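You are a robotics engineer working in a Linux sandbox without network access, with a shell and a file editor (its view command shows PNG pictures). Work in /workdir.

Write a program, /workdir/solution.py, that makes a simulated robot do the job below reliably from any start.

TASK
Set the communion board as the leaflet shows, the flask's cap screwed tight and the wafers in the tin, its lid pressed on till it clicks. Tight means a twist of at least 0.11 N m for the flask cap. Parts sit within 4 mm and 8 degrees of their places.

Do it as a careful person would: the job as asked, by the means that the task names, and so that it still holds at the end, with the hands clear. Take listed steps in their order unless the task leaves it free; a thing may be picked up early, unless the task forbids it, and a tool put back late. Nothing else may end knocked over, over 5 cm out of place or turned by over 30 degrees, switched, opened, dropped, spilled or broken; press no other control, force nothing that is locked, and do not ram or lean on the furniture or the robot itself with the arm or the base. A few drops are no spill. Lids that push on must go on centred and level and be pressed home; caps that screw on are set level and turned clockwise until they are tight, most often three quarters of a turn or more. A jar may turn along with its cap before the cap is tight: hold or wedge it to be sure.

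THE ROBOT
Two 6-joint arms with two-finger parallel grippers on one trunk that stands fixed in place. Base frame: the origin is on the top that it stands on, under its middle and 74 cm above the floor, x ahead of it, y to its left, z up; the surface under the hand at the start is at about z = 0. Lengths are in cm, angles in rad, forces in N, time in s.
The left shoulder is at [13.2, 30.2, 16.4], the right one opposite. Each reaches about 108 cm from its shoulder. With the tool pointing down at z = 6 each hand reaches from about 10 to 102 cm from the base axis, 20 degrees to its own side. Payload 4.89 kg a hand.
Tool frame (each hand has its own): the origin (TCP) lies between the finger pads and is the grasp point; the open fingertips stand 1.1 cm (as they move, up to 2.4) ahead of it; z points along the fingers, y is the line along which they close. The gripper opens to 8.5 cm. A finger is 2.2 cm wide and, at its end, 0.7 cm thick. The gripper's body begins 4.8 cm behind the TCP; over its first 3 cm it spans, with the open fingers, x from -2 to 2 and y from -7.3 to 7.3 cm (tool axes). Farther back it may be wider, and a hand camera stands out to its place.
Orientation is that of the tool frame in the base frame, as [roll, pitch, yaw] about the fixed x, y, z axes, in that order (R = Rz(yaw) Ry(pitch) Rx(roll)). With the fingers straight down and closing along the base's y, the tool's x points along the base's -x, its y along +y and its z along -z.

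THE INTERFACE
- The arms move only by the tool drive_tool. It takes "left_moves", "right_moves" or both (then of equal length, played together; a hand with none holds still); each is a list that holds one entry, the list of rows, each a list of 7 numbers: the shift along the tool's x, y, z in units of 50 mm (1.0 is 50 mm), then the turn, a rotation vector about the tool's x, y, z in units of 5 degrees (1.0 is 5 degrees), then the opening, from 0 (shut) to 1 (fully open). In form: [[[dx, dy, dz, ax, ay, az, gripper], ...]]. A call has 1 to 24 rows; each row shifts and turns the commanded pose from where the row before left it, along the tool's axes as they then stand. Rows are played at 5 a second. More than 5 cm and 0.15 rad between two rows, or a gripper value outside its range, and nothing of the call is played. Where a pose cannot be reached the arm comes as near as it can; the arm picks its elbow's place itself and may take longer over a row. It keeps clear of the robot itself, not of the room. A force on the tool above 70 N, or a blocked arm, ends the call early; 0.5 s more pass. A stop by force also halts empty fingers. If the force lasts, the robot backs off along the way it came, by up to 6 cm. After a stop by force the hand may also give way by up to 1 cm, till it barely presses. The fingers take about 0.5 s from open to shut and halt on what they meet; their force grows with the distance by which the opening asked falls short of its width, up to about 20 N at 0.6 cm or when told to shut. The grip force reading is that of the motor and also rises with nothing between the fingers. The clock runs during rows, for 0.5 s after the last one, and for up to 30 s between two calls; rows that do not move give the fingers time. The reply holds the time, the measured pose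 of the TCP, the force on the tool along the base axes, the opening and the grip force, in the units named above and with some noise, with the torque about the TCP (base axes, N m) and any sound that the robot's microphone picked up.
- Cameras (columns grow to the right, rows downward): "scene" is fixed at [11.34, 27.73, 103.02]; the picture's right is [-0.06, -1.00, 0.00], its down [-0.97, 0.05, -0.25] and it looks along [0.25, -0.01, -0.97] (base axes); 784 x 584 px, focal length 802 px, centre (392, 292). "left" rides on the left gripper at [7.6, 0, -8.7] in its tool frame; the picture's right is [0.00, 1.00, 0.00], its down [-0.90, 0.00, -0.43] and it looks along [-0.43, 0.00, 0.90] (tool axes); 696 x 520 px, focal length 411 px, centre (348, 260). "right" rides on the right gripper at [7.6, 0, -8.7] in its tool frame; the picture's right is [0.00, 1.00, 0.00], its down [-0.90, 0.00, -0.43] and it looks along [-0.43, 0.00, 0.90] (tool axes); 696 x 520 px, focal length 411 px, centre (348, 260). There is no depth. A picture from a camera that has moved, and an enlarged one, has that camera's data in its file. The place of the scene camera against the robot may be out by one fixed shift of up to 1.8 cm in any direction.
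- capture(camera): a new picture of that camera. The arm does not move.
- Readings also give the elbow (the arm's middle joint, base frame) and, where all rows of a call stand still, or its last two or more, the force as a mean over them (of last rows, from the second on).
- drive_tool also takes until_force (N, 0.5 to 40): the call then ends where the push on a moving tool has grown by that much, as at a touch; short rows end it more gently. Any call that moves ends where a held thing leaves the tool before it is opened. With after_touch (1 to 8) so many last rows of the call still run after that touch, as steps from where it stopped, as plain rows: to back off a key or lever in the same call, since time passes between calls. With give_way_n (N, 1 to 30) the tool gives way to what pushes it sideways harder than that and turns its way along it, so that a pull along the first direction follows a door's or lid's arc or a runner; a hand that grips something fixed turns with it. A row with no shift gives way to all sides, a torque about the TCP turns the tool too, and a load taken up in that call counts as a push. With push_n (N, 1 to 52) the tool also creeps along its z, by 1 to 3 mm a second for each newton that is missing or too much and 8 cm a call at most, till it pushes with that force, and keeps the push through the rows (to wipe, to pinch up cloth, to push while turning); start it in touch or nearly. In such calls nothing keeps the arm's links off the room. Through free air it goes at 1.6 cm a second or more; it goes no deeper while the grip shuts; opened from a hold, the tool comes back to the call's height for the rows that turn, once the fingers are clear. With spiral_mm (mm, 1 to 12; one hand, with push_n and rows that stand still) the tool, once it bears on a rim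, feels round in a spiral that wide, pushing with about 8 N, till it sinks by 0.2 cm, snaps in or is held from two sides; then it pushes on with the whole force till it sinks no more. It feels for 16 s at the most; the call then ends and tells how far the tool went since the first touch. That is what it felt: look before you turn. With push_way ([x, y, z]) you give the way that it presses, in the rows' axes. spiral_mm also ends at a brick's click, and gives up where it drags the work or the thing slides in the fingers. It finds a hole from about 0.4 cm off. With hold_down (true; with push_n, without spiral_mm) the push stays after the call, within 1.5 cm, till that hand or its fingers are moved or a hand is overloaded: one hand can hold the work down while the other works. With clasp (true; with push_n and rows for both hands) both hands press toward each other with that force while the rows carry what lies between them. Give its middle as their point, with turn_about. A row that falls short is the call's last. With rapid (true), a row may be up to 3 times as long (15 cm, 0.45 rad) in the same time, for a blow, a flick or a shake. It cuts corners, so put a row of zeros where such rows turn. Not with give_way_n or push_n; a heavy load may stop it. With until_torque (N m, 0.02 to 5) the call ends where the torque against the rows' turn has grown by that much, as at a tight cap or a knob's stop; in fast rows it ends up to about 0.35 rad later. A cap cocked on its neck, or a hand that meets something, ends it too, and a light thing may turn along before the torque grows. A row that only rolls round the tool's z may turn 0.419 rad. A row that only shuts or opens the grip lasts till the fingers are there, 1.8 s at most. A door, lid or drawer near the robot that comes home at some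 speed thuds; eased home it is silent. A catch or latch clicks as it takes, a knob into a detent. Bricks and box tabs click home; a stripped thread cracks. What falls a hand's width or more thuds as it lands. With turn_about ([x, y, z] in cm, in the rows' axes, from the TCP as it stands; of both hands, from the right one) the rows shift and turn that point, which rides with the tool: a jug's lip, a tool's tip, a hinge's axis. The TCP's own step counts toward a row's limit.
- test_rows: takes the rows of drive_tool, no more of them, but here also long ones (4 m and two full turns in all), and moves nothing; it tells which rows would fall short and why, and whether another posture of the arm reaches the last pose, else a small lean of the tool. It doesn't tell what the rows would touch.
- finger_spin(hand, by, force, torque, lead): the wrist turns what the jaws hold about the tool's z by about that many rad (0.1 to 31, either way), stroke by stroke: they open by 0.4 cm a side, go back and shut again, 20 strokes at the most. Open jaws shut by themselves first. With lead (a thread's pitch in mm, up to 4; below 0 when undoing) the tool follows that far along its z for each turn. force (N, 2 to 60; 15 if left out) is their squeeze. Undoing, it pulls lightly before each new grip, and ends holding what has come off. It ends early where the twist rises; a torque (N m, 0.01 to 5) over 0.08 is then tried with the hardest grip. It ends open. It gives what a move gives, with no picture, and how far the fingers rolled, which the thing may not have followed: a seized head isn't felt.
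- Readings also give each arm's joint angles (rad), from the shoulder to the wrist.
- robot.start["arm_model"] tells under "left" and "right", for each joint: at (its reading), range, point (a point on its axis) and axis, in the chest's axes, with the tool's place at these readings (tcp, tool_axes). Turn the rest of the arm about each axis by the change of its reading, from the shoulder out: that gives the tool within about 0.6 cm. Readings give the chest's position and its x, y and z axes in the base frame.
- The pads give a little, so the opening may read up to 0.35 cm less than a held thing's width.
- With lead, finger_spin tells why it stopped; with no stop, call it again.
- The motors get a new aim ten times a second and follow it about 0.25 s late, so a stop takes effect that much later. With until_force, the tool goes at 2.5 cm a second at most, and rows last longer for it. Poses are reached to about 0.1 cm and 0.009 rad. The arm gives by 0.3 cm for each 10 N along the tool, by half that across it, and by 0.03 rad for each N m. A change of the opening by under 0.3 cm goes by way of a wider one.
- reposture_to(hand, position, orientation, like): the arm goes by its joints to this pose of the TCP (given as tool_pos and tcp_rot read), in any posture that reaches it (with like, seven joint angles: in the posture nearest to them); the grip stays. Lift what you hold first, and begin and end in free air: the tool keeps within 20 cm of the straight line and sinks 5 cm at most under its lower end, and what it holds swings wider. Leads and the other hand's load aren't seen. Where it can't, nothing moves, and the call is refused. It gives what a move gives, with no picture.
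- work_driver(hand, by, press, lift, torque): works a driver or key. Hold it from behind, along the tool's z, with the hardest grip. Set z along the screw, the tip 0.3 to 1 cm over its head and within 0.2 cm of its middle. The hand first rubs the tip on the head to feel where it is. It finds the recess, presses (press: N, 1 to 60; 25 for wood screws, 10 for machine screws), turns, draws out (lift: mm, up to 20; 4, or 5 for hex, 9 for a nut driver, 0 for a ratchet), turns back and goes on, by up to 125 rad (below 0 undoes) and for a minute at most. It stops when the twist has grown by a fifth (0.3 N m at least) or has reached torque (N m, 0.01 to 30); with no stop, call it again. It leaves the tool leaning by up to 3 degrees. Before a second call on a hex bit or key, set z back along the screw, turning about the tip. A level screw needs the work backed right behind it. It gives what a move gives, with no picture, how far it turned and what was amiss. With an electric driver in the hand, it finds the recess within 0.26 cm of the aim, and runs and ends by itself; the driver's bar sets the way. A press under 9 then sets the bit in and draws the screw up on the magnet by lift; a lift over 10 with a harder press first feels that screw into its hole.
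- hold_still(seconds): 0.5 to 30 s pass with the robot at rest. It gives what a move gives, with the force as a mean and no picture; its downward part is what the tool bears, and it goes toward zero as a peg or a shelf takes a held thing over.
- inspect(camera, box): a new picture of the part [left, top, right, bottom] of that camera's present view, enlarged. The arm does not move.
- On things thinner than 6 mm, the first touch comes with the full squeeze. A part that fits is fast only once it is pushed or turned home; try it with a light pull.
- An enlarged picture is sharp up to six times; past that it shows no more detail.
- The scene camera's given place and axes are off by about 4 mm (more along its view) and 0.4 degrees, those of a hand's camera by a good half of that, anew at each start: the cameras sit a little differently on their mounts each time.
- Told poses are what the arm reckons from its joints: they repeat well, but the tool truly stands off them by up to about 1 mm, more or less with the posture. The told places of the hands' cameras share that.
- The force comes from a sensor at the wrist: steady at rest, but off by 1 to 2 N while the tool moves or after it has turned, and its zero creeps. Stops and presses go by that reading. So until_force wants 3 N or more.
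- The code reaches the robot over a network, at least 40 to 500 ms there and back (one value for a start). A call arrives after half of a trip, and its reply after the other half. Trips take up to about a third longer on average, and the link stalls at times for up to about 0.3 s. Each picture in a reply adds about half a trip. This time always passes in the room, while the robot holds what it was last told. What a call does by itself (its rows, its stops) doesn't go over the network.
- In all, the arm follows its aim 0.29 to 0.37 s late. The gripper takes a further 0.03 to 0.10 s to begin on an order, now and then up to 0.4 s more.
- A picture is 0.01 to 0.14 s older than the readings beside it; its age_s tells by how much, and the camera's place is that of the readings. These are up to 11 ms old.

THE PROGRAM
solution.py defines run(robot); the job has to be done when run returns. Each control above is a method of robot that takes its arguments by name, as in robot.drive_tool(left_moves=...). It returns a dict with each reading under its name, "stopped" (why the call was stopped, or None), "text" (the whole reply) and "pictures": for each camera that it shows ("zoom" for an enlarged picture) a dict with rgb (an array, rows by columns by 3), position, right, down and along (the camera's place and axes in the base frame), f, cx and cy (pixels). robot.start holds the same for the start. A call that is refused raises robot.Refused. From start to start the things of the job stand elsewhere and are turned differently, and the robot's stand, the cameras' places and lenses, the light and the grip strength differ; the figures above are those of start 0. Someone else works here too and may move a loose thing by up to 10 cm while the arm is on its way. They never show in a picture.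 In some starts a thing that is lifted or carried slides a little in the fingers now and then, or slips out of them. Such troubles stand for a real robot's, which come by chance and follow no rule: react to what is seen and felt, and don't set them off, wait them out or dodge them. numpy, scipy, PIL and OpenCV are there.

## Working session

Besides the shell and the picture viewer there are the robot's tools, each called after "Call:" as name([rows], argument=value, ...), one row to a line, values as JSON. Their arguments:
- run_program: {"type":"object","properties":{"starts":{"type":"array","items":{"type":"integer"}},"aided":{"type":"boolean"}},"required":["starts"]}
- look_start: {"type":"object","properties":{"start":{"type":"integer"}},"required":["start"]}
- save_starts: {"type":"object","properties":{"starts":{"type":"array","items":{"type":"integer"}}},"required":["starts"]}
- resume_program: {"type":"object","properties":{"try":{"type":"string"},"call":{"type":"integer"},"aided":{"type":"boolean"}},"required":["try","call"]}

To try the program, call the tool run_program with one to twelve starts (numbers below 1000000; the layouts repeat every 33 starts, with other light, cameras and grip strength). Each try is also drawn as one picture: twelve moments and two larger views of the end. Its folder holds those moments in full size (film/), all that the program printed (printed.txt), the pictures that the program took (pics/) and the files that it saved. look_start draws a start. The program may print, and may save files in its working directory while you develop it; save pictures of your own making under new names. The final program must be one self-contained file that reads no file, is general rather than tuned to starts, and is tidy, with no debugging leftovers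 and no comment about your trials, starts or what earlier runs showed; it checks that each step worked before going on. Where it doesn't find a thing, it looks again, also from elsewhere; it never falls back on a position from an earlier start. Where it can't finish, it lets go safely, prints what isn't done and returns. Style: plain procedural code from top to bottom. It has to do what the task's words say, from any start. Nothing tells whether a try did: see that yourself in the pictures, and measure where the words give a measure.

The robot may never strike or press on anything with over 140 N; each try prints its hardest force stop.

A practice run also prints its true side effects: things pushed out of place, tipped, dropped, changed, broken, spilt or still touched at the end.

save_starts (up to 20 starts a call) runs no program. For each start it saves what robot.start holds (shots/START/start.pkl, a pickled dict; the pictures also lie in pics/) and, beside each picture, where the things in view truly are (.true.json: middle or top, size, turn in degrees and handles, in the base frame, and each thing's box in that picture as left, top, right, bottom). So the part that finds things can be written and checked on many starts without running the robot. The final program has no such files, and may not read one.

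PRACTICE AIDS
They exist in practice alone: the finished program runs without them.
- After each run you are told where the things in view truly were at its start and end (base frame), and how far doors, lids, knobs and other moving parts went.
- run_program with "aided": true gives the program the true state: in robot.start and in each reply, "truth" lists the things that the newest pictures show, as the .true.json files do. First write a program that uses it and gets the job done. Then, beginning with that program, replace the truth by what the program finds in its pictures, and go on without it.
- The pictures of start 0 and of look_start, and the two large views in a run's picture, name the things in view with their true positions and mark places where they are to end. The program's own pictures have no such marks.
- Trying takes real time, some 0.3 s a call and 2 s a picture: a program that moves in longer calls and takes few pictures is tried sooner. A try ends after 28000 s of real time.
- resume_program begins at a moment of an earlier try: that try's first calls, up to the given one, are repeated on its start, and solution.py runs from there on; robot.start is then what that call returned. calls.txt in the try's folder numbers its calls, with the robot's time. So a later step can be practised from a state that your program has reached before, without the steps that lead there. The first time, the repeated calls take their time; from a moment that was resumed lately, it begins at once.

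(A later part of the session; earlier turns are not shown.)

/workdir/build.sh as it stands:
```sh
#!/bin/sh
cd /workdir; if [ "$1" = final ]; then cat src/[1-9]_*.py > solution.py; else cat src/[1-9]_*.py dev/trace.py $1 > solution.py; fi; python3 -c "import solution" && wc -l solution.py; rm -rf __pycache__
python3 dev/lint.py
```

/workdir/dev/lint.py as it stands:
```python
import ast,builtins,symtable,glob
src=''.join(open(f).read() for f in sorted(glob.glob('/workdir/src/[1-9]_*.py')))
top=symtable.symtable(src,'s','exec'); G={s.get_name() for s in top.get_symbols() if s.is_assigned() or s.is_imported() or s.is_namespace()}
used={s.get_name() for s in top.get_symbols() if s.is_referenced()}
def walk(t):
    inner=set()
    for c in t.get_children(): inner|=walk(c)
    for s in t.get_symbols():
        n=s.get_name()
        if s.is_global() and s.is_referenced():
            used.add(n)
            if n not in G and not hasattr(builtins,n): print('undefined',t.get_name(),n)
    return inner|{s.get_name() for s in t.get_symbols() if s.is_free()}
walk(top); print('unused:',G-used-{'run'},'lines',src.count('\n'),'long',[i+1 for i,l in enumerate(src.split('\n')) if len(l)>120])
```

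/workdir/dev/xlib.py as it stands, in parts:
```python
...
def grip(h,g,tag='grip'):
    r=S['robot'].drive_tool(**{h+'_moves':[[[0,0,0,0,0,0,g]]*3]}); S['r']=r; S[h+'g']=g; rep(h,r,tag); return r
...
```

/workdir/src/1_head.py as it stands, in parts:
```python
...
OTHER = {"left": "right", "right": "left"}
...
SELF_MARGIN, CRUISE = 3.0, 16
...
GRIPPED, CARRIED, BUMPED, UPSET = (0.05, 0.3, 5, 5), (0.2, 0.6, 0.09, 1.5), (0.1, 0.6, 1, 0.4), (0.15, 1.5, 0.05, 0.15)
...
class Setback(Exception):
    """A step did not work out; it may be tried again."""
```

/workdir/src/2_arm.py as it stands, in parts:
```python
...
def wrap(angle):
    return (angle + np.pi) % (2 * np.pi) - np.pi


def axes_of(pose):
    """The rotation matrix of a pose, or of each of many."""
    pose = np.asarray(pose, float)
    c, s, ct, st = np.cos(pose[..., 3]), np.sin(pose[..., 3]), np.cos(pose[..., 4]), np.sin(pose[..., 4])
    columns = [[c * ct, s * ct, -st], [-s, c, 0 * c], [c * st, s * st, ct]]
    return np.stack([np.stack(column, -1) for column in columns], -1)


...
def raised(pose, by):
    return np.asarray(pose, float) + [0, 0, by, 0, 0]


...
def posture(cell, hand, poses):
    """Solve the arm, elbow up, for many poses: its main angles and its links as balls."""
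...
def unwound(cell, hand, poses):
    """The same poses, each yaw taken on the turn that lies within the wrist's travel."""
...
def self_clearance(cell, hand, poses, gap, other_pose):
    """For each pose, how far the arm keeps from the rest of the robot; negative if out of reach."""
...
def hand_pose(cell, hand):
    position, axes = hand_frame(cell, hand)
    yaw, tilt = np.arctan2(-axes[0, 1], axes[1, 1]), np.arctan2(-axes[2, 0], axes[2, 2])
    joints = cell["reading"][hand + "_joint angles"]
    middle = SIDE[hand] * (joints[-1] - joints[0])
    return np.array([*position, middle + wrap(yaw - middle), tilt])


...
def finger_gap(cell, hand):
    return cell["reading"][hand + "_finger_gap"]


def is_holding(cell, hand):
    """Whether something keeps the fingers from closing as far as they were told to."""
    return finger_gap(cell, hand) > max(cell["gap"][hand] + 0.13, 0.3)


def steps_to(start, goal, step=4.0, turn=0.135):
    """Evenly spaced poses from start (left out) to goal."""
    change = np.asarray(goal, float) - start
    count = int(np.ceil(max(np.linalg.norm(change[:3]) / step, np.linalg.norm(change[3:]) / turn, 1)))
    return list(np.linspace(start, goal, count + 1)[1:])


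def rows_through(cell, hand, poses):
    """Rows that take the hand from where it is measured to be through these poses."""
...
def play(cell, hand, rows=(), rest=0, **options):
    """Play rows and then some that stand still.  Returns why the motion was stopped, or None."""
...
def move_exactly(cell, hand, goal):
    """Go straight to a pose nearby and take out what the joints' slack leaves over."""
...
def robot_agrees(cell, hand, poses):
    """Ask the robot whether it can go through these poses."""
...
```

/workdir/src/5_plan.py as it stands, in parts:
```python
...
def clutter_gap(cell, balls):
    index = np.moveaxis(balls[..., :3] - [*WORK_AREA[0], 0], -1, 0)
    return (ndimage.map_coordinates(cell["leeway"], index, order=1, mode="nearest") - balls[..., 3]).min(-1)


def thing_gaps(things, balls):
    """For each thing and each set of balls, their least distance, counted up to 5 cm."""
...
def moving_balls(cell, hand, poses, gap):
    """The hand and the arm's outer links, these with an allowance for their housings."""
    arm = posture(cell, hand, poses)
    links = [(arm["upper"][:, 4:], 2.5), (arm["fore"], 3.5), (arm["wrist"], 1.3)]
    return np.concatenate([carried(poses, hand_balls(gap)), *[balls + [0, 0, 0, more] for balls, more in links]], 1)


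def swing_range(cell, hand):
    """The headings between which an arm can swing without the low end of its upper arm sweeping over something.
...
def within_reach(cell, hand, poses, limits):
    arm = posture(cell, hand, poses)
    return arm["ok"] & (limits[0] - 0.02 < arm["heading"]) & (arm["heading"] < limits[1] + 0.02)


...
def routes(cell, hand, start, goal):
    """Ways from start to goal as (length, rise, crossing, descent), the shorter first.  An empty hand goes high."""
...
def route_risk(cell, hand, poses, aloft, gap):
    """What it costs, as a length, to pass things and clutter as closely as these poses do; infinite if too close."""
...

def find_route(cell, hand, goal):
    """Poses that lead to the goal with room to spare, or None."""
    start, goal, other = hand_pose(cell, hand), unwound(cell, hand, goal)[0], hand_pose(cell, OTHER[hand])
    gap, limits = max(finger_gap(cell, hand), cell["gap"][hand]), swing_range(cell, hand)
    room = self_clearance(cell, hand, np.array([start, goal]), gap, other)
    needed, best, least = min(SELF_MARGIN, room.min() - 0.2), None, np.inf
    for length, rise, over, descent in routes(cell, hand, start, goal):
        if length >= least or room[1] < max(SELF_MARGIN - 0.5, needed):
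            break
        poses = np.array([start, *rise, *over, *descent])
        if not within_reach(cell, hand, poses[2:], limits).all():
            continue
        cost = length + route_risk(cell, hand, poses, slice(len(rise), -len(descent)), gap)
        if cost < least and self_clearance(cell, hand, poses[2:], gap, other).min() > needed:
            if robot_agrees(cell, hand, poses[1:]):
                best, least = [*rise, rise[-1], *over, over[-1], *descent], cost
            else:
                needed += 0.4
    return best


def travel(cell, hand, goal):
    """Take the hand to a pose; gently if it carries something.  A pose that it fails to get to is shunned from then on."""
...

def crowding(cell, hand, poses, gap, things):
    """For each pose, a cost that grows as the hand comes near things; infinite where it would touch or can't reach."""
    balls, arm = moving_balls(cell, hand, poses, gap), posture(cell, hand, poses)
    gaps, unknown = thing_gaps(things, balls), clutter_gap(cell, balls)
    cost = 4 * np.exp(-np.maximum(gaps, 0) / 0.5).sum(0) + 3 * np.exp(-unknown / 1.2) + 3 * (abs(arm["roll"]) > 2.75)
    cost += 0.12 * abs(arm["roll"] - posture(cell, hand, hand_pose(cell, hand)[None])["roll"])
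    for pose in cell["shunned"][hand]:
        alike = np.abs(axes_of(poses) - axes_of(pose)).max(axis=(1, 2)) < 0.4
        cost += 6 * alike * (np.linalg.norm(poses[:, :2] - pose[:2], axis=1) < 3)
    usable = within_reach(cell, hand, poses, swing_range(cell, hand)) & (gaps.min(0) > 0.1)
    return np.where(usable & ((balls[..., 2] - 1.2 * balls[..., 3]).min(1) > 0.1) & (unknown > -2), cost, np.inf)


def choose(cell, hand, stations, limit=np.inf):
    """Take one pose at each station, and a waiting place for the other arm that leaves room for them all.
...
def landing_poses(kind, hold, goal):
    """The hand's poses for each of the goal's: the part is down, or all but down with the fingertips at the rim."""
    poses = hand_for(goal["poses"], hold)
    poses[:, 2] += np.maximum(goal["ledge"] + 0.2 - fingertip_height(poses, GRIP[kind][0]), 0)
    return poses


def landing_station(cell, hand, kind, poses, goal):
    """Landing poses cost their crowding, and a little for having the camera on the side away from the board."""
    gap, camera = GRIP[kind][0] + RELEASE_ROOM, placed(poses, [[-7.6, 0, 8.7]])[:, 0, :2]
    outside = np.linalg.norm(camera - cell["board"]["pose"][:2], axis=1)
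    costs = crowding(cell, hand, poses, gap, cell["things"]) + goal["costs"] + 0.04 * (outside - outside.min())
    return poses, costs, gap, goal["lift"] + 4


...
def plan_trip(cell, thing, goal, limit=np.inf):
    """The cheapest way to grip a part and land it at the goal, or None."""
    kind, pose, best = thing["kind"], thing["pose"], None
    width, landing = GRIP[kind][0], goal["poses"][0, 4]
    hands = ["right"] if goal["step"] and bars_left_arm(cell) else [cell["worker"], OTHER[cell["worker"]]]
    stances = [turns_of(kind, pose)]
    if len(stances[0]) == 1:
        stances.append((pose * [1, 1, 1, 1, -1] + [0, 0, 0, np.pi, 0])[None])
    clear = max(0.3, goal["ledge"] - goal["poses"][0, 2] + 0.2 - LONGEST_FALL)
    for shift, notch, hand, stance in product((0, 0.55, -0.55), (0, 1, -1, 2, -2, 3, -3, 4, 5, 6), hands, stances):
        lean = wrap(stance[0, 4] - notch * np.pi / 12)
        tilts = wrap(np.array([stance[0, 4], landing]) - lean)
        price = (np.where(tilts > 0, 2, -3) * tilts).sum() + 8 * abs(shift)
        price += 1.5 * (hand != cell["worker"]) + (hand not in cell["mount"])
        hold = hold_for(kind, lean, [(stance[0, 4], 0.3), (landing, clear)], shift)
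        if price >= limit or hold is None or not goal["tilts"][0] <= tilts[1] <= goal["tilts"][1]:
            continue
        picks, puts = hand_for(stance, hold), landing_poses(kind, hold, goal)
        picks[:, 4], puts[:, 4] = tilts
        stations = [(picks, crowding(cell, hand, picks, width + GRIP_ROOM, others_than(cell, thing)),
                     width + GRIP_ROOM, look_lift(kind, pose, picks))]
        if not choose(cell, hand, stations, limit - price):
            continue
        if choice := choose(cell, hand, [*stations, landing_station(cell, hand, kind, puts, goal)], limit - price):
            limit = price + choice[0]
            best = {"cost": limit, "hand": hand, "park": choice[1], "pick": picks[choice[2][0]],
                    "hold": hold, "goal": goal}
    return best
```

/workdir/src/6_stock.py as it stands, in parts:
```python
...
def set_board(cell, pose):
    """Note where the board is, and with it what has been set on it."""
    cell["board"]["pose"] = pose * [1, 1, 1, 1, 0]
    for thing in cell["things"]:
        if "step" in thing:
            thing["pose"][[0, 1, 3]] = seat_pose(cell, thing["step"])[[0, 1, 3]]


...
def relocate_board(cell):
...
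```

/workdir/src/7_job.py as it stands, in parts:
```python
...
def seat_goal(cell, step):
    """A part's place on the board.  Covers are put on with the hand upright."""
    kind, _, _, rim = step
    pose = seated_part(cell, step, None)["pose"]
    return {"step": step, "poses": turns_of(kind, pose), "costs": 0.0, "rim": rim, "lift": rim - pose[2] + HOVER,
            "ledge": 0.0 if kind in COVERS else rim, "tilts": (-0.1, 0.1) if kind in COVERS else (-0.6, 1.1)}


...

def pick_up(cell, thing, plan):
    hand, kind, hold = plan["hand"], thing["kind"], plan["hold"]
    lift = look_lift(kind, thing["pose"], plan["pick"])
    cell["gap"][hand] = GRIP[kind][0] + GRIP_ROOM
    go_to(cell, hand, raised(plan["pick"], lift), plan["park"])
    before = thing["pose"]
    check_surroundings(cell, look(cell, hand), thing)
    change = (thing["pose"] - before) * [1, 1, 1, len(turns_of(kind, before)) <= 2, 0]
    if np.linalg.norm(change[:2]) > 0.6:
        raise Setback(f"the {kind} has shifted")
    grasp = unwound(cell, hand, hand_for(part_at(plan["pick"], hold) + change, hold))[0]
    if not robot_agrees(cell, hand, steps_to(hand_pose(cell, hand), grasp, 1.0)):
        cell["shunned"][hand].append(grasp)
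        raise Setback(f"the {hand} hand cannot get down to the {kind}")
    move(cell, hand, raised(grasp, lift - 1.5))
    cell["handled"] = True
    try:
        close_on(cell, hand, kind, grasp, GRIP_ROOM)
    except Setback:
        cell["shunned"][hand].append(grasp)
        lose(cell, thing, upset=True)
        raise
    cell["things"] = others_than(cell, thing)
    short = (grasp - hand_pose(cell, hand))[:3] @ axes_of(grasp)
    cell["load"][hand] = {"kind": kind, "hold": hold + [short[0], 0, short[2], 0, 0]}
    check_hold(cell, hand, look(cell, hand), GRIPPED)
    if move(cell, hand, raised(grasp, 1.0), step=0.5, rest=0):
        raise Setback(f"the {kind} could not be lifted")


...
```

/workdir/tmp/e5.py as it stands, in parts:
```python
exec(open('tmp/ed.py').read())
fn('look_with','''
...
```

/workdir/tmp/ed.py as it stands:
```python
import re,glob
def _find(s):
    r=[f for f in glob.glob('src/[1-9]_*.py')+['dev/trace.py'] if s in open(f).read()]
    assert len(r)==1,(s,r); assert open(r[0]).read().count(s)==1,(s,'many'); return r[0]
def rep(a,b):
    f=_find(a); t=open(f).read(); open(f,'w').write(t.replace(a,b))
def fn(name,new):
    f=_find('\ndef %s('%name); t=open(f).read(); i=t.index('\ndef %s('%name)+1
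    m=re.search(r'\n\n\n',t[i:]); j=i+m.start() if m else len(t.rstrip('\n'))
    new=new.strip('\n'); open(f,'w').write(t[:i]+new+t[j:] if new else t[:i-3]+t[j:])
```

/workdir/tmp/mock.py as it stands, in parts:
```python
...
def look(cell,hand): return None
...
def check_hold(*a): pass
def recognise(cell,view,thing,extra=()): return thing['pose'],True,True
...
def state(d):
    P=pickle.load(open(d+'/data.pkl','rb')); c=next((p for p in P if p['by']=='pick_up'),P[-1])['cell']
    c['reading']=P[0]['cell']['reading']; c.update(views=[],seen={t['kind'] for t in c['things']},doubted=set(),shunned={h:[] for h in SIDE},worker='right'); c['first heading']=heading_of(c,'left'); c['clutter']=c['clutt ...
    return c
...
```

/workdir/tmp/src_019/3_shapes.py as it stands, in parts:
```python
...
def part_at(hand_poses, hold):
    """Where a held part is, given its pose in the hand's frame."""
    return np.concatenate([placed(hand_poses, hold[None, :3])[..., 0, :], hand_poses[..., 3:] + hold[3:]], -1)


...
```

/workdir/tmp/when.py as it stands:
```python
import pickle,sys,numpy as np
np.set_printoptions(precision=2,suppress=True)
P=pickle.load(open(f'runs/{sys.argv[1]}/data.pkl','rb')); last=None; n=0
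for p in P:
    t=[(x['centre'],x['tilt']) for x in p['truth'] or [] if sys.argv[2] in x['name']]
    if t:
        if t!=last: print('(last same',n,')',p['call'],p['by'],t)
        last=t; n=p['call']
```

Call:
run_program(starts=[3,8,11,12,13,14,15,16], aided=true)

```text
start 3: the program ran to its end; ended at 760 s after 461 calls; force stops 0; side effects: none; picture: runs/028_start3/film.png
truly, at the start (base frame, cm): communion board middle [22.1, 14.9, 1.2], turned 83.0 degrees; communion cup middle [34.1, 6.8, 1.9], turned -155.0 degrees; communion cup middle [4.4, 24.2, 1.9], turned 70.0 degrees; communion cup middle [39.6, 30.9, 1.9], turned 65.0 degrees; communion cup middle [44.7, 9.4, 1.9], turned -49.0 degrees; juice flask middle [17.8, 40.6, 3.9], turned 0.0 degrees; bread tin middle [26.9, 35.9, 1.5], turned -121.0 degrees; wafer pack middle [32.8, 44.0, 1.7], turned 7.0 degrees; footed plate middle [51.8, 52.7, 1.7], turned 94.0 degrees; brass cross middle [45.3, 18.0, 5.3], turned 159.0 degrees; flask cap middle [42.8, 41.7, 0.8], turned -135.0 degrees; tin lid middle [26.2, 50.4, 0.9], turned 0.0 degrees; marker leaflet middle [62.1, -18.0, 13.3], turned -90.0 degrees; oak plinth middle [21.5, 69.0, 2.2], turned -90.0 degrees; ledge bar middle [7.5, 69.0, 0.7], turned -88.0 degrees; thumb nut middle [0.3, 64.5, 0.8], turned 90.0 degrees
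truly, at the end (base frame, cm): communion board middle [22.1, 14.8, 1.2], turned 83.0 degrees; communion cup middle [26.0, 11.6, 2.7], turned -160.0 degrees; communion cup middle [27.3, 22.6, 2.7], turned 48.0 degrees; communion cup middle [25.2, 6.0, 2.7], turned 53.0 degrees; communion cup middle [26.6, 17.0, 2.7], turned 21.0 degrees; juice flask middle [18.1, 6.0, 4.7], turned -81.0 degrees; bread tin middle [20.2, 23.9, 2.3], turned -158.0 degrees; footed plate middle [19.4, 16.7, 2.5], turned 43.0 degrees; brass cross middle [18.7, 11.0, 6.1], turned 83.0 degrees; flask cap middle [18.1, 6.0, 8.2], turned 84.0 degrees; tin lid middle [20.2, 23.9, 4.1], turned 88.0 degrees
Setback: the lid is not where it was.
The board is set.

start 8: the program ran to its end; ended at 1216 s after 704 calls; force stops 0; side effects: none; picture: runs/028_start8/film.png
truly, at the start (base frame, cm): communion board middle [21.6, 20.0, 1.2], turned 1.0 degrees; communion cup middle [47.7, 30.2, 1.9], turned -125.0 degrees; communion cup middle [39.4, 7.5, 1.9], turned -156.0 degrees; communion cup middle [41.1, 13.6, 1.9], turned 41.0 degrees; juice flask middle [36.4, 32.6, 3.9], turned 172.0 degrees; bread tin middle [18.8, 34.3, 1.5], turned -46.0 degrees; wafer pack middle [17.2, 54.1, 1.7], turned 147.0 degrees; footed plate middle [40.6, 56.9, 1.7], turned 113.0 degrees; brass cross middle [43.5, 37.2, 5.3], turned 4.0 degrees; flask cap middle [39.3, 19.1, 0.8], turned -170.0 degrees; marker leaflet middle [61.9, -13.0, 13.3], turned -90.0 degrees; bible stand leaflet middle [45.4, 86.0, 13.3], turned -90.0 degrees; notched side middle [24.1, 93.0, 7.6], turned -90.0 degrees; ink cartridge middle [41.5, -2.2, 5.0], turned -90.0 degrees; ink cartridge middle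 [41.5, -7.8, 5.0], turned -90.0 degrees; notched side middle [24.1, 99.0, 7.6], turned -90.0 degrees
truly, at the end (base frame, cm): communion board middle [21.6, 20.0, 1.2], turned 1.0 degrees; communion cup middle [24.5, 15.9, 2.7], turned 24.0 degrees; communion cup middle [30.1, 15.9, 2.7], turned 177.0 degrees; communion cup middle [13.2, 15.6, 2.7], turned -139.0 degrees; communion cup middle [18.9, 15.7, 2.7], turned 88.0 degrees; juice flask middle [12.4, 22.9, 4.7], turned -30.0 degrees; bread tin middle [30.3, 23.2, 2.3], turned -151.0 degrees; footed plate middle [23.2, 23.0, 2.5], turned 92.0 degrees; brass cross middle [17.3, 23.0, 6.1], turned -179.0 degrees; flask cap middle [12.4, 22.9, 8.2], turned 19.0 degrees; tin lid middle [30.3, 23.2, 4.1], turned -82.0 degrees
Setback: the plate slipped out of the fingers.
Setback: the plate does not sit properly in the fingers.
Setback: the right hand has no clear way to [18. 23. 11.].
Setback: there is no room to set the cup down.
Setback: there is no room to set the cup down.
Setback: there is no room to set the cup down.
The board is set.

start 11: the program ran to its end; ended at 807 s after 518 calls; force stops 0; side effects: none; picture: runs/028_start11/film.png
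truly, at the start (base frame, cm): communion board middle [24.1, 8.1, 1.2], turned 175.0 degrees; communion cup middle [45.2, 9.4, 1.9], turned 75.0 degrees; communion cup middle [48.8, -7.8, 1.9], turned -26.0 degrees; communion cup middle [36.3, 23.1, 1.9], turned 6.0 degrees; communion cup middle [43.4, 2.2, 1.9], turned 47.0 degrees; juice flask middle [26.4, 39.4, 3.9], turned 78.0 degrees; bread tin middle [38.9, 36.4, 1.5], turned -8.0 degrees; wafer pack middle [30.6, 21.0, 1.7], turned -68.0 degrees; footed plate middle [19.0, 42.5, 1.7], turned 3.0 degrees; brass cross middle [34.0, 54.1, 5.3], turned 8.0 degrees; flask cap middle [26.9, 47.3, 0.8], turned 141.0 degrees; tin lid middle [43.4, 53.7, 0.9], turned -99.0 degrees; marker leaflet middle [62.1, -18.0, 13.3], turned -90.0 degrees; marker cap middle [45.5, -28.0, 1.7], turned 90.0 degrees; marker cap middle [45.5, -22.0, 1.7], turned 90.0 degrees; ink cartridge middle [41.5, -12.8, 5.0], turned -90.0 degrees
truly, at the end (base frame, cm): communion board middle [24.1, 8.1, 1.2], turned 175.0 degrees; communion cup middle [21.6, 12.5, 2.7], turned 71.0 degrees; communion cup middle [16.1, 12.9, 2.7], turned -165.0 degrees; communion cup middle [32.8, 11.5, 2.7], turned 58.0 degrees; communion cup middle [27.2, 12.0, 2.7], turned 42.0 degrees; juice flask middle [33.0, 4.4, 4.7], turned 162.0 degrees; footed plate middle [22.2, 5.2, 2.5], turned -31.0 degrees; brass cross middle [28.0, 4.7, 6.1], turned -5.0 degrees; flask cap middle [33.0, 4.4, 8.2], turned 20.0 degrees; tin lid middle [15.0, 5.8, 4.1], turned 138.0 degrees
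Setback: the left hand has no clear way to [22.  5.  7.].
Setback: the cup is not where it was.
The board is set.

start 12: the program ran to its end; ended at 727 s after 436 calls; force stops 0; side effects: none; picture: runs/028_start12/film.png
truly, at the start (base frame, cm): communion board middle [19.5, 9.7, 1.2], turned 113.0 degrees; communion cup middle [29.6, 44.0, 1.9], turned -156.0 degrees; communion cup middle [35.9, 38.2, 1.9], turned -44.0 degrees; communion cup middle [35.9, 11.8, 1.9], turned -103.0 degrees; communion cup middle [40.7, 5.7, 1.9], turned -143.0 degrees; juice flask middle [29.1, 35.2, 3.9], turned 105.0 degrees; bread tin middle [20.2, 43.1, 1.5], turned 134.0 degrees; wafer pack middle [11.5, 31.4, 1.7], turned -39.0 degrees; footed plate middle [41.7, 46.7, 1.7], turned -159.0 degrees; brass cross middle [31.4, 27.6, 5.3], turned 136.0 degrees; flask cap middle [40.9, 18.0, 0.8], turned -144.0 degrees; tin lid middle [19.3, 31.3, 0.9], turned 173.0 degrees; marker leaflet middle [56.9, -23.0, 13.3], turned -90.0 degrees; bible stand leaflet middle [40.4, 76.0, 13.3], turned -90.0 degrees; marker cap middle [40.5, -27.0, 1.7], turned 90.0 degrees; notched side middle [19.1, 83.0, 7.6], turned -90.0 degrees
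truly, at the end (base frame, cm): communion board middle [19.5, 9.7, 1.2], turned 113.0 degrees; communion cup middle [20.0, 19.0, 2.7], turned -136.0 degrees; communion cup middle [22.2, 13.9, 2.7], turned -21.0 degrees; communion cup middle [26.6, 3.6, 2.7], turned -79.0 degrees; communion cup middle [24.4, 8.7, 2.7], turned -163.0 degrees; juice flask middle [20.3, 0.1, 4.7], turned 79.0 degrees; bread tin middle [13.3, 16.6, 2.3], turned -170.0 degrees; footed plate middle [16.2, 9.9, 2.5], turned 120.0 degrees; brass cross middle [18.4, 4.6, 6.1], turned 113.0 degrees; flask cap middle [20.3, 0.1, 8.2], turned -155.0 degrees; tin lid middle [13.3, 16.6, 4.1], turned 166.0 degrees
Setback: the cap is not where it was.
Setback: the tin slipped out of the fingers.
The board is set.

start 13: the program ran to its end; ended at 525 s after 307 calls; force stops 0; side effects: none; picture: runs/028_start13/film.png
truly, at the start (base frame, cm): communion board middle [20.0, 18.3, 1.2], turned 71.0 degrees; communion cup middle [35.8, 23.1, 1.9], turned -97.0 degrees; communion cup middle [41.0, 11.7, 1.9], turned 94.0 degrees; communion cup middle [44.3, 18.3, 1.9], turned 90.0 degrees; communion cup middle [46.3, 2.6, 1.9], turned -46.0 degrees; bread tin middle [35.8, 39.0, 1.5], turned -90.0 degrees; wafer pack middle [34.5, 46.7, 1.7], turned 112.0 degrees; footed plate middle [45.3, 48.2, 1.7], turned 95.0 degrees; brass cross middle [34.6, 13.5, 5.3], turned 112.0 degrees; flask cap middle [42.9, 26.6, 0.8], turned 72.0 degrees; marker leaflet middle [62.1, -18.0, 13.3], turned -90.0 degrees; ink cartridge middle [41.5, -12.8, 5.0], turned -90.0 degrees; communion leaflet middle [61.9, 25.5, 13.3], turned -90.0 degrees; ink cartridge middle [41.5,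 -7.2, 5.0], turned -90.0 degrees; cartridge block middle [41.5, -10.0, 1.4], turned -90.0 degrees; bible stand leaflet middle [45.4, 81.0, 13.3], turned -90.0 degrees
truly, at the end (base frame, cm): communion board middle [20.0, 18.3, 1.2], turned 71.0 degrees; communion cup middle [21.1, 9.0, 2.7], turned -101.0 degrees; communion cup middle [23.0, 14.3, 2.7], turned 90.0 degrees; communion cup middle [24.8, 19.4, 2.7], turned 158.0 degrees; communion cup middle [26.7, 24.7, 2.7], turned -19.0 degrees; juice flask middle [16.0, 37.6, 3.9], turned -115.0 degrees; bread tin middle [20.1, 27.6, 2.3], turned -125.0 degrees; wafer pack middle [20.1, 27.5, 2.9], turned 109.0 degrees; footed plate middle [17.7, 20.7, 2.5], turned 30.0 degrees; brass cross middle [15.7, 15.3, 6.1], turned 71.0 degrees; flask cap middle [42.9, 26.6, 0.8], turned 72.0 degrees; tin lid middle [4.0, 20.2, 0.9], turned -80.0 degrees
Setback: no hand can get at the flask.
Setback: no hand can get at the flask.
Setback: no hand can get at the flask.
Setback: no hand can get at the flask.
Setback: no hand can get at the flask.
Setback: no hand can get at the flask.
Setback: no hand can get at the flask.
Setback: no hand can get at the lid.
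Setback: no hand can get at the lid.
Setback: no hand can get at the lid.
Setback: no hand can get at the lid.
Setback: no hand can get at the lid.
Setback: no hand can get at the lid.
Setback: no hand can get at the lid.
Not done: flask, cap, lid.

start 14: the program ran to its end; ended at 699 s after 439 calls; force stops 0; side effects: none; picture: runs/028_start14/film.png
truly, at the start (base frame, cm): communion board middle [20.4, 10.8, 1.2], turned 174.0 degrees; communion cup middle [46.5, 26.2, 1.9], turned -180.0 degrees; communion cup middle [23.2, 23.9, 1.9], turned -137.0 degrees; communion cup middle [44.0, 39.7, 1.9], turned -137.0 degrees; communion cup middle [42.6, 1.2, 1.9], turned -68.0 degrees; juice flask middle [41.1, 12.0, 3.9], turned 86.0 degrees; bread tin middle [33.7, 28.7, 1.5], turned 25.0 degrees; wafer pack middle [41.0, 28.1, 1.7], turned 178.0 degrees; footed plate middle [50.1, 52.5, 1.7], turned 16.0 degrees; brass cross middle [41.4, 49.4, 5.3], turned -75.0 degrees; flask cap middle [14.3, 34.0, 0.8], turned -135.0 degrees; tin lid middle [34.5, 40.9, 0.9], turned -32.0 degrees; bible stand leaflet middle [45.4, 81.0, 13.3], turned -90.0 degrees; notched side middle [24.1, 88.0, 7.6], turned -90.0 degrees; notched side middle [24.1, 94.0, 7.6], turned -90.0 degrees; ink cartridge middle [41.5, -7.2, 5.0], turned -90.0 degrees
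truly, at the end (base frame, cm): communion board middle [20.4, 10.8, 1.2], turned 174.0 degrees; communion cup middle [29.2, 13.9, 2.7], turned -141.0 degrees; communion cup middle [12.5, 15.8, 2.7], turned -115.0 degrees; communion cup middle [18.2, 15.2, 2.7], turned 156.0 degrees; communion cup middle [23.6, 14.6, 2.7], turned -90.0 degrees; juice flask middle [29.3, 6.8, 4.7], turned -3.0 degrees; bread tin middle [11.5, 8.7, 2.3], turned -72.0 degrees; footed plate middle [18.5, 7.9, 2.5], turned -112.0 degrees; brass cross middle [24.2, 7.3, 6.1], turned -6.0 degrees; flask cap middle [29.3, 6.8, 8.2], turned -50.0 degrees; tin lid middle [11.5, 8.7, 4.1], turned -115.0 degrees
Setback: the cup is not where it was.
The board is set.

start 15: the program ran to its end; ended at 843 s after 516 calls; force stops 0; side effects: none; picture: runs/028_start15/film.png
truly, at the start (base frame, cm): communion board middle [19.7, 11.0, 1.2], turned 13.0 degrees; communion cup middle [19.1, 39.5, 1.9], turned 23.0 degrees; communion cup middle [38.4, 6.5, 1.9], turned -66.0 degrees; communion cup middle [45.0, 8.1, 1.9], turned -134.0 degrees; communion cup middle [40.7, -4.2, 1.9], turned 81.0 degrees; juice flask middle [30.4, 26.2, 3.9], turned -27.0 degrees; bread tin middle [52.1, 48.3, 1.5], turned -147.0 degrees; wafer pack middle [18.8, 45.6, 1.7], turned 151.0 degrees; footed plate middle [37.9, 35.4, 1.7], turned 161.0 degrees; brass cross middle [38.3, 19.6, 5.3], turned -172.0 degrees; flask cap middle [41.7, 45.7, 0.8], turned 1.0 degrees; tin lid middle [28.9, 34.8, 0.9], turned -100.0 degrees; ink cartridge middle [41.5, -12.2, 5.0], turned -90.0 degrees; ink cartridge middle [41.5, -17.8, 5.0], turned -90.0 degrees; communion leaflet middle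 [61.9, 20.5, 13.3], turned -90.0 degrees; cartridge block middle [41.5, -15.0, 1.4], turned -90.0 degrees
truly, at the end (base frame, cm): communion board middle [19.7, 11.0, 1.2], turned 13.0 degrees; communion cup middle [28.8, 8.8, 2.7], turned 35.0 degrees; communion cup middle [12.5, 5.0, 2.7], turned -39.0 degrees; communion cup middle [17.9, 6.3, 2.7], turned 108.0 degrees; communion cup middle [23.3, 7.5, 2.7], turned 163.0 degrees; juice flask middle [10.0, 11.9, 4.7], turned 120.0 degrees; bread tin middle [27.5, 16.0, 2.3], turned -104.0 degrees; footed plate middle [20.6, 14.3, 2.5], turned 174.0 degrees; brass cross middle [14.9, 13.0, 6.1], turned 13.0 degrees; flask cap middle [10.0, 11.9, 8.2], turned 42.0 degrees; tin lid middle [27.5, 16.0, 4.1], turned -119.0 degrees
Setback: the left hand cannot get down to the wafers.
Setback: the left hand has no clear way to [19. 46.  8.].
Setback: the plate is not where it was.
Setback: the cup slipped out of the fingers.
The board is set.

start 16: the program ran to its end; ended at 921 s after 502 calls; force stops 0; side effects: none; picture: runs/028_start16/film.png
truly, at the start (base frame, cm): communion board middle [16.4, 17.6, 1.2], turned -95.0 degrees; communion cup middle [33.0, 11.8, 1.9], turned 102.0 degrees; communion cup middle [45.9, 37.2, 1.9], turned -146.0 degrees; communion cup middle [41.9, 18.5, 1.9], turned 22.0 degrees; communion cup middle [32.3, 18.6, 1.9], turned 49.0 degrees; juice flask middle [23.3, 34.9, 3.9], turned -27.0 degrees; wafer pack middle [33.4, 35.6, 1.7], turned 90.0 degrees; footed plate middle [36.9, 27.1, 1.7], turned 7.0 degrees; brass cross middle [38.7, 9.0, 5.3], turned -83.0 degrees; flask cap middle [28.8, 2.4, 0.8], turned 122.0 degrees; tin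 lid middle [37.0, 53.3, 0.9], turned 176.0 degrees; ink cartridge middle [41.5, -7.2, 5.0], turned -90.0 degrees; ink cartridge middle [41.5, -12.8, 5.0], turned -90.0 degrees; cartridge block middle [41.5, -10.0, 1.4], turned -90.0 degrees; communion leaflet middle [61.9, 25.5, 13.3], turned -90.0 degrees; marker leaflet middle [61.9, -18.0, 13.3], turned -90.0 degrees
truly, at the end (base frame, cm): communion board middle [16.4, 17.6, 1.2], turned -96.0 degrees; communion cup middle [12.6, 20.8, 2.7], turned 127.0 degrees; communion cup middle [11.4, 9.8, 2.7], turned 116.0 degrees; communion cup middle [11.9, 15.3, 2.7], turned -74.0 degrees; communion cup middle [13.1, 26.3, 2.7], turned 104.0 degrees; juice flask middle [20.3, 26.6, 4.7], turned 123.0 degrees; footed plate middle [19.2, 15.7, 2.5], turned -104.0 degrees; brass cross middle [19.8, 21.6, 6.1], turned -96.0 degrees; flask cap middle [20.3, 26.6, 8.2], turned 129.0 degrees; tin lid middle [18.5, 8.7, 4.1], turned 76.0 degrees
Setback: the lid is not where it was.
The board is set.
```

```bash
cd /workdir && grep -v "cand\| see" runs/028_start8/log.txt | awk '/do_step \(.plate/{f=1} f' | grep -v "until_force': 6\|landing\|== do" | cut -c1-150 | head -64; python3 tmp/when.py 028_start8 plate; python3 tmp/why.py 028_start8 028_start11 028_start15 2>&1 | cut -c1-250; grep test_rows runs/028_start15/log.txt | cut -c1-250 | head -5
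```

```text
[299 522] plan 2.0s plate[40.62 56.98  0.   -0.01 -0.  ] left cost 8.9 pick [40.47 56.71  3.64  1.04 -0.52] park 0.00 ASIDE
[316 551]   hold G plate [-0.04  0.05  0.02  0.    0.  ] 0.58 gap 5.67
[320 558]     l {} [30.1, 34.38, 6.79] F [3.0, 1.7, 5.8] Tz 0.08 g 0.0 the held thing left the tool  
[320 561] !! SETBACK the plate slipped out of the fingers
[334 588] stock 4.1s 2 views missing ['plate']
[338 600] stock 5.5s 3 views plate[30.42 32.43  1.41  4.71  1.08] missing []
[338 600] plan 0.5s plate[30.42 32.43  1.41  4.71  1.08] right cost 7.2 pick [30.42 29.39  3.42  7.86 -0.52] park 2.88 
[349 621] !! SETBACK the plate does not sit properly in the fingers
[354 631]   hold C plate [ 0.12 -0.05 -0.1   0.    0.  ] 0.83 gap 5.71
[358 634]     r {'until_force': 4} [29.74, 33.87, 3.78] F [0.0, -0.3, 0.7] Tz 0.04 g 5.71 touch  
[364 648] plan 0.5s plate[30.07 34.06  0.    3.53  0.  ] right cost 4.7 pick [29.92 34.    3.7   3.53  0.26] park 2.88 
[376 666]   hold G plate [ 0.   -0.05  0.    0.    0.  ] 0.71 gap 5.71
[381 672]   hold C plate [0. 0. 0. 0. 0.] 0.76 gap 5.71
[385 676]     r {'until_force': 4} [22.98, 22.94, 4.64] F [-0.6, 0.6, 1.4] Tz 0.0 g 5.71   
[388 683] plan 0.8s cross[43.46 37.24 -0.    0.08 -0.  ] right cost 12.1 pick [43.08 37.21  8.09  3.22  0.79] park 2.88 
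[398 697]   hold G cross [0.07 0.   0.07 0.   0.  ] 0.51 gap 0.59
[402 699]   route right [17.   22.97 11.48  3.16  0.79] 23 2.1s
[405 711]   hold C cross [-0.04  0.   -0.04  0.    0.  ] 0.51 gap 0.59
[409 715]     r {'until_force': 4} [16.93, 22.91, 10.18] F [-0.6, 0.8, -0.5] Tz -0.03 g 0.59 touch  
[413 720]   hold B cross [-0.44  0.   -0.42  0.    0.06] 0.52 gap 0.59
[413 720]   route right [17.76 22.98 11.21  0.02  0.73] None 5.5s
[413 720] !! SETBACK the right hand has no clear way to [18. 23. 11.]
[418 731]   hold C cross [ 0.04 -0.05  0.03  0.    0.  ] 0.52 gap 0.59
[422 735]     r {'until_force': 4} [27.64, 33.77, 8.15] F [0.2, -0.4, 1.0] Tz 0.04 g 0.59 touch  
[428 748] plan 0.1s cross[28.05 33.99  0.    3.53  0.  ] right cost 2.5 pick [28.05 33.99  8.25  6.68  0.  ] park 2.88 
[439 762]   hold G cross [0.   0.05 0.   0.   0.  ] 0.80 gap 0.59
[445 774]   hold C cross [ 0.05 -0.05 -0.    0.    0.  ] 0.81 gap 0.59
[449 778]     r {'until_force': 4} [17.35, 22.98, 9.04] F [-0.1, 0.0, 0.7] Tz 0.03 g 0.59 touch  
[452 785] plan 0.6s cup[39.47  7.48  0.    0.    0.  ] right cost 3.0 pick [39.47  7.48  4.6   1.84  0.  ] park 2.88 
[461 797]   hold G cup [ 0.05  0.05 -0.    0.    0.  ] 0.66 gap 3.11
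[466 805]   hold C cup [ 0.    0.   -0.05  0.    0.  ] 0.74 gap 3.11
[470 809]     r {'until_force': 4} [13.25, 15.7, 5.43] F [-0.2, 0.4, 0.2] Tz 0.01 g 3.11 touch  
[473 816] plan 0.5s cup[41.04 13.76  0.   -0.01  0.  ] right cost 3.6 pick [41.04 13.76  4.6   1.82  0.  ] park 2.88 
[482 827]   hold G cup [ 0.1   0.05 -0.    0.    0.  ] 0.66 gap 3.15
[487 835]   hold C cup [-0.    0.   -0.05  0.    0.  ] 0.73 gap 3.15
[491 839]     r {'until_force': 4} [18.88, 15.79, 5.42] F [-0.1, 0.3, 0.8] Tz 0.0 g 3.15 touch  
[494 846] plan 4.2s cup[24.07 52.59  0.    0.01 -0.  ] left cost 5.6 pick [24.29 52.59  4.57  0.01  0.26] park 0.00 ASIDE
[512 876]   hold G cup [ 0.05 -0.05  0.01  0.    0.  ] 0.76 gap 3.15
[513 877] !! SETBACK there is no room to set the cup down
[514 877]     l {'until_force': 4} [24.31, 52.38, 4.66] F [0.0, 0.3, 1.1] Tz 0.01 g 3.15 touch  
[527 902] stock 2.2s 2 views cup[24.16 52.46  0.    0.01 -0.  ] missing []
[527 902] plan 2.0s cup[24.16 52.46  0.    0.01 -0.  ] left cost 5.5 pick [24.38 52.47  4.57  0.01  0.26] park 0.00 ASIDE
[543 932]   hold G cup [ 0.   -0.05  0.    0.    0.  ] 0.74 gap 3.15
[544 933] !! SETBACK there is no room to set the cup down
[545 933]     l {'until_force': 4} [24.31, 52.28, 4.59] F [0.6, 1.5, 1.5] Tz 0.04 g 3.11 touch  
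[558 958] stock 2.8s 2 views cup[24.24 52.39  0.    0.01 -0.  ] missing []
[558 958] plan 3.2s cup[24.24 52.39  0.    0.01 -0.  ] left cost 5.5 pick [24.46 52.39  4.57  0.01  0.26] park 0.00 ASIDE
[574 990]   hold G cup [ 0.05 -0.    0.01  0.    0.  ] 0.72 gap 3.11
[575 991] !! SETBACK there is no room to set the cup down
[576 991]     l {'until_force': 4} [24.41, 52.23, 4.55] F [1.2, 0.2, 0.9] Tz 0.02 g 3.11 touch  
[589 1016] stock 3.1s 2 views cup[24.34 52.27  0.    0.01 -0.  ] missing []
[589 1016] plan 4.1s cup[24.34 52.27  0.    0.01 -0.  ] left cost 7.1 pick [24.77 52.27  4.48  0.01  0.52] park 0.00 ASIDE
[605 1049]   hold G cup [ 0.   -0.05  0.    0.    0.  ] 0.75 gap 3.11
[610 1056]   hold C cup [-0.02  0.05  0.04  0.    0.  ] 0.72 gap 3.11
[614 1059]     l {'until_force': 4} [28.28, 34.25, 4.49] F [0.3, 1.2, 1.0] Tz 0.06 g 3.11 touch  
[616 1064] plan 1.0s cup[27.99 33.96  0.    0.78  0.  ] right cost 6.3 pick [27.99 33.96  4.6   1.05  0.  ] park 2.88 
[631 1091]   hold G cup [0.   0.05 0.   0.   0.  ] 0.75 gap 3.11
[637 1101]   hold C cup [-0.    0.    0.15  0.    0.  ] 0.73 gap 3.08
[639 1102]     r {'until_force': 4} [24.43, 15.86, 5.37] F [0.4, -1.1, 0.4] Tz -0.01 g 3.08 touch  
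[642 1109] plan 1.2s cup[47.76 30.31  0.    0.    0.  ] left cost 7.6 pick [47.34 30.73  4.35  2.36  0.79] park 0.00 ASIDE
[658 1138]   hold G cup [ 0.    0.15 -0.    0.    0.  ] 0.77 gap 3.11
[663 1144]   hold C cup [-0.07  0.   -0.07  0.    0.  ] 0.79 gap 3.11
[667 1147]     l {'until_force': 4} [30.41, 34.66, 4.29] F [0.8, -0.1, 0.6] Tz -0.05 g 3.11 touch  
[669 1152] plan 0.5s cup[29.99 34.05  0.    1.17  0.  ] right cost 6.7 pick [29.79 33.97  4.57  3.53  0.26] park 2.88 
(last same 0 ) 5 survey [([40.6, 56.9, 1.7], 0)]
(last same 308 ) 316 pick_up [([40.5, 56.9, 1.7], 0)]
(last same 316 ) 331 look_with [([30.5, 31.0, 2.2], 62)]
(last same 341 ) 349 pick_up [([30.5, 31.1, 2.1], 62)]
(last same 349 ) 354 line_up [([30.0, 34.0, 2.6], 0)]
(last same 354 ) 364 look_with [([30.1, 34.0, 1.7], 0)]
(last same 376 ) 381 line_up [([23.3, 23.0, 5.3], 0)]
(last same 381 ) 388 make_trip [([23.2, 23.0, 2.5], 0)]
028_start8 413 right
start [16.99  22.91  11.98   3.157  0.784] goal [17.764 22.98  11.208  0.017  0.725] other [-22.11   63.49   64.32    2.882  -0.005] lim [-3.  3.] gap 0.59 self [ 5.362 13.251] load ['right']
ok sw kn_al kn k0 k1 un_al un self at
[[ 1.   1.   5.   2.1  3.2  2.1  2.   1.6  2.9 17.9 14.  45.6]
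 [ 1.   1.   5.   2.1  3.2  2.1  2.   1.6  2.9 17.9 14.  45.5]
 [ 1.   1.   3.8  2.1  3.2  2.1  2.   1.6  2.9 17.9 14.  45.1]]
028_start11 335 left
start [19.25  42.36   4.51   0.008  0.785] goal [21.601  5.177  7.332 -3.492  0.785] other [ 39.25  -28.44   63.96    0.004   0.005] lim [-3.  3.] gap 5.78 self [3.987 6.793] load ['left']
ok sw kn_al kn k0 k1 un_al un self at
[[ 1.   1.   5.   2.5  2.5  2.9  5.7  2.8  2.7 43.9 32.3 25.2]
 [ 1.   1.   2.5  2.5  2.5  2.9  2.8  2.8  2.7 43.9 32.3 22.3]
 [ 1.   1.   2.5  2.5  2.5  2.9  2.8  2.8  2.7 43.9 32.3 12.4]]
028_start15 235 left
start [19.14  45.56   8.1   -0.255  0.522] goal [18.919 45.665  8.061  3.414 -0.524] other [ 38.87  -28.88   63.78   -0.003  -0.004] lim [-3.  3.] gap 5.05 self [3.095 3.653] load []
ok sw kn_al kn k0 k1 un_al un self at
[[ 1.   1.   4.8  2.6  2.6  2.6  0.4  0.4  2.8 19.1 45.6 13.8]
 [ 1.   1.   5.   2.6  2.6  2.6  1.1  0.9  2.6 18.9 45.7 12. ]
 [ 1.   1.   5.   2.6  2.6  2.6  1.4  0.9  2.5 18.9 45.7 13.1]]
[235 422]   test_rows: left hand would fall short: row 4 (row 4: the arm would meet the robot's body; short by 0.7 cm and 0.0 rad; no clear posture reaches the last pose from here; it does with the tool turned by [-0.227, 0
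```

```bash
cd /workdir && cat > tmp/e.py <<'E'
exec(open('tmp/ed.py').read())
fn('find_route','''
def find_route(cell, hand, goal):
    """Poses that lead to the goal with room to spare, or None."""
    start, goal, other = hand_pose(cell, hand), unwound(cell, hand, goal)[0], hand_pose(cell, OTHER[hand])
    gap, limits = max(finger_gap(cell, hand), cell["gap"][hand]), swing_range(cell, hand)
    start_room, goal_room = self_clearance(cell, hand, np.array([start, goal]), gap, other)
    needed, best, least = min(SELF_MARGIN - 1, start_room - 0.2), None, np.inf
    for length, rise, over, descent in routes(cell, hand, start, goal):
        if length >= least or goal_room < max(SELF_MARGIN - 0.5, needed):
            break
        poses = np.array([start, *rise, *over, *descent])
        if not within_reach(cell, hand, poses[2:], limits).all():
            continue
        cost = length + route_risk(cell, hand, poses, slice(len(rise), -len(descent)), gap)
        if cost < least and (room := self_clearance(cell, hand, poses[2:], gap, other).min()) > needed:
            cost += 30 * max(min(SELF_MARGIN + 0.3, start_room, goal_room) - room, 0)
            if cost < least and robot_agrees(cell, hand, poses[1:]):
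                best, least = [*rise, rise[-1], *over, over[-1], *descent], cost
            elif cost < least:
                needed = min(room, needed + 0.4) + 0.1
    return best
''')
fn('crowding','''
def crowding(cell, hand, poses, gap, things):
    """For each pose, a cost that grows as the arm nears things or its limits; infinite beyond them."""
    balls, arm, limits = moving_balls(cell, hand, poses, gap), posture(cell, hand, poses), swing_range(cell, hand)
    gaps, unknown = thing_gaps(things, balls), clutter_gap(cell, balls)
    cost = 4 * np.exp(-np.maximum(gaps, 0) / 0.5).sum(0) + 3 * np.exp(-unknown / 1.2)
    cost += 3 * (abs(arm["roll"]) > 2.75) + 4 * (abs(arm["heading"][:, None] - limits).min(1) < 0.04)
    cost += 0.12 * abs(arm["roll"] - posture(cell, hand, hand_pose(cell, hand)[None])["roll"])
    for pose in cell["shunned"][hand]:
        alike = np.abs(axes_of(poses) - axes_of(pose)).max(axis=(1, 2)) < 0.4
        cost += 6 * alike * (np.linalg.norm(poses[:, :2] - pose[:2], axis=1) < 3)
    usable = within_reach(cell, hand, poses, limits) & (gaps.min(0) > 0.1) & (unknown > -2)
    return np.where(usable & ((balls[..., 2] - 1.2 * balls[..., 3]).min(1) > 0.1), cost, np.inf)
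''')
rep('''    for shift, notch, hand, stance in product((0, 0.55, -0.55), (0, 1, -1, 2, -2, 3, -3, 4, 5, 6), hands, stances):''',
'''    shifts = (0, 0.55, -0.55) + (0.85, -0.85, 1.1, -1.1) * (not goal["step"])
    for shift, notch, hand, stance in product(shifts, (0, 1, -1, 2, -2, 3, -3, 4, 5, 6), hands, stances):''')
rep('''.sum() + 8 * abs(shift)''','''.sum() + 5 * bool(goal["step"]) * tilts[1] ** 2 + 15 * shift ** 2''')
rep('''    if not robot_agrees(cell, hand, steps_to(hand_pose(cell, hand), grasp, 1.0)):
        cell["shunned"][hand].append(grasp)
''','''    cell["shunned"][hand].append(grasp)
    if not robot_agrees(cell, hand, steps_to(hand_pose(cell, hand), grasp, 1.0)):
''')
rep('''    except Setback:
        cell["shunned"][hand].append(grasp)
''','''    except Setback:
''')
rep('''def pick_up(cell, thing, plan):
''','''def pick_up(cell, thing, plan):
    """Take a last look at a part, grip it and lift it.  A second try at the same spot will prefer another grip."""
''')
fn('line_up','''
def carry_to(cell, hand, goal):
    """Take the held part to above the best of its goal's poses that there is a way to.  Returns that pose's index."""
    kind, hold = cell["load"][hand]["kind"], cell["load"][hand]["hold"]
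    poses, costs, gap, lift = landing_station(cell, hand, kind, landing_poses(kind, hold, goal), goal)
    for _ in range(4):
        if not (choice := choose(cell, hand, [(poses, costs, gap, lift)])):
            break
        above = raised(poses[choice[2][0]], goal["lift"])
        if route := find_route(cell, hand, above):
            travel(cell, hand, above, route)
            return choice[2][0]
        costs[abs(wrap(poses[:, 3] - above[3])) < 0.7] = np.inf
    raise Setback(f"there is no way to set the {kind} down")


def line_up(cell, hand, goal):
    """Bring the held part just above its goal, by what the camera shows of both.  Returns the hand's landing pose."""
    load, index = cell["load"][hand], carry_to(cell, hand, goal)
    kind = load["kind"]
    for _ in range(6):
        view = look(cell, hand)
        check_hold(cell, hand, view, CARRIED)
        if goal["step"]:
            held = {"kind": kind, "pose": part_at(hand_pose(cell, hand), load["hold"])}
            pose, matches, _ = recognise(cell, view, cell["board"], [held])
            set_board(cell, pose) if matches else relocate_board(cell)
            goal = seat_goal(cell, goal["step"])
            if not matches:
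                index = carry_to(cell, hand, goal)
                continue
        landing = unwound(cell, hand, landing_poses(kind, load["hold"], goal)[index])[0]
        error = raised(landing, goal["lift"]) - hand_pose(cell, hand)
        if np.linalg.norm(error[:3]) < 0.3 and abs(error[4]) < 0.05:
            move_exactly(cell, hand, raised(landing, goal["lift"] - 0.6))
            return landing
        move_exactly(cell, hand, raised(landing, goal["lift"]))
    raise Setback(f"the {kind} could not be lined up")
''')
fn('travel','''
def travel(cell, hand, goal, route=None):
    """Take the hand to a pose, gently if it carries something.  A pose that it fails to get to is shunned."""
    route = route or find_route(cell, hand, goal)
    if route and hand in cell["load"]:
        route = [pose for pair in zip([hand_pose(cell, hand), *route], route) for pose in steps_to(*pair, 2.0)]
    if route is None or play(cell, hand, rows_through(cell, hand, route), rest=1):
        if hand in cell["load"] and not is_holding(cell, hand):
            raise Setback(f"the {cell['load'][hand]['kind']} slipped out of the fingers")
        cell["shunned"][hand].append(goal)
        raise Setback(f"the {hand} hand {'was stopped on its' if route else 'has no clear'} way to {goal[:3].round()}")
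''')
E
python3 tmp/e.py; ./build.sh; sed -i "s/c=next((p for p in P if p\['by'\]=='pick_up'),P\[-1\])\['cell'\]/c=next((p for p in P if p['by']=='pick_up'),P[-1])['cell']; c['mount'].pop('left',0)/" tmp/mock.py; (python3 tmp/mock.py 8 11 12 & python3 tmp/mock.py 13 14 15 16; wait)
```

```text
1739 solution.py
unused: set() lines 1681 long [418]
8 [] 47s fla:l2A fla:r8 cap:r5 roll5.5 tin:r4 waf:l8A waf:r7 lid:l5A lid:r9 pla:l7A pla:r7 cro:r15 cup:r3 cup:r4 cup:l7A cup:r6 cup:l11A cup:r8
11 [] 14s fla:r4 cap:l6A cap:l3A cap:r5 roll5.5 tin:l4 waf:l2 lid:l5A lid:l2 pla:l10 cro:l2 cup:l1 cup:l1 cup:l2 cup:l3
12 [] 10s fla:r4 cap:r2 roll5.5 tin:r11 waf:r7 lid:r2 pla:l7 pla:l4 cro:l0 cup:l1 cup:l1 cup:l4 cup:l7
13 [] 28s fla:l29A fla:l26A fla:l3 cap:l1 roll5.5 tin:l4 waf:l4 lid:l4A lid:r21 pla:l6 cro:l0 cup:l1 cup:l1 cup:l1 cup:l2
14 [] 15s fla:r3 cap:r9A cap:r3 roll5.5 tin:l5 tin:l2 waf:l3 lid:l5 pla:l4 cro:l2 cup:l1 cup:l2 cup:l2 cup:l2
15 [] 24s fla:r4 cap:l7A cap:l4A cap:r4 roll5.5 tin:l6 waf:l15 lid:r8 pla:l4 cro:l0 cup:l2 cup:l1 cup:l2 cup:l8
16 [] 34s fla:r4 cap:r2 roll5.5 tin:l7A tin:r6 waf:r7 lid:l6A lid:r10 pla:r6 cro:r1 cup:r2 cup:r2 cup:r6 cup:l3A cup:r11
```

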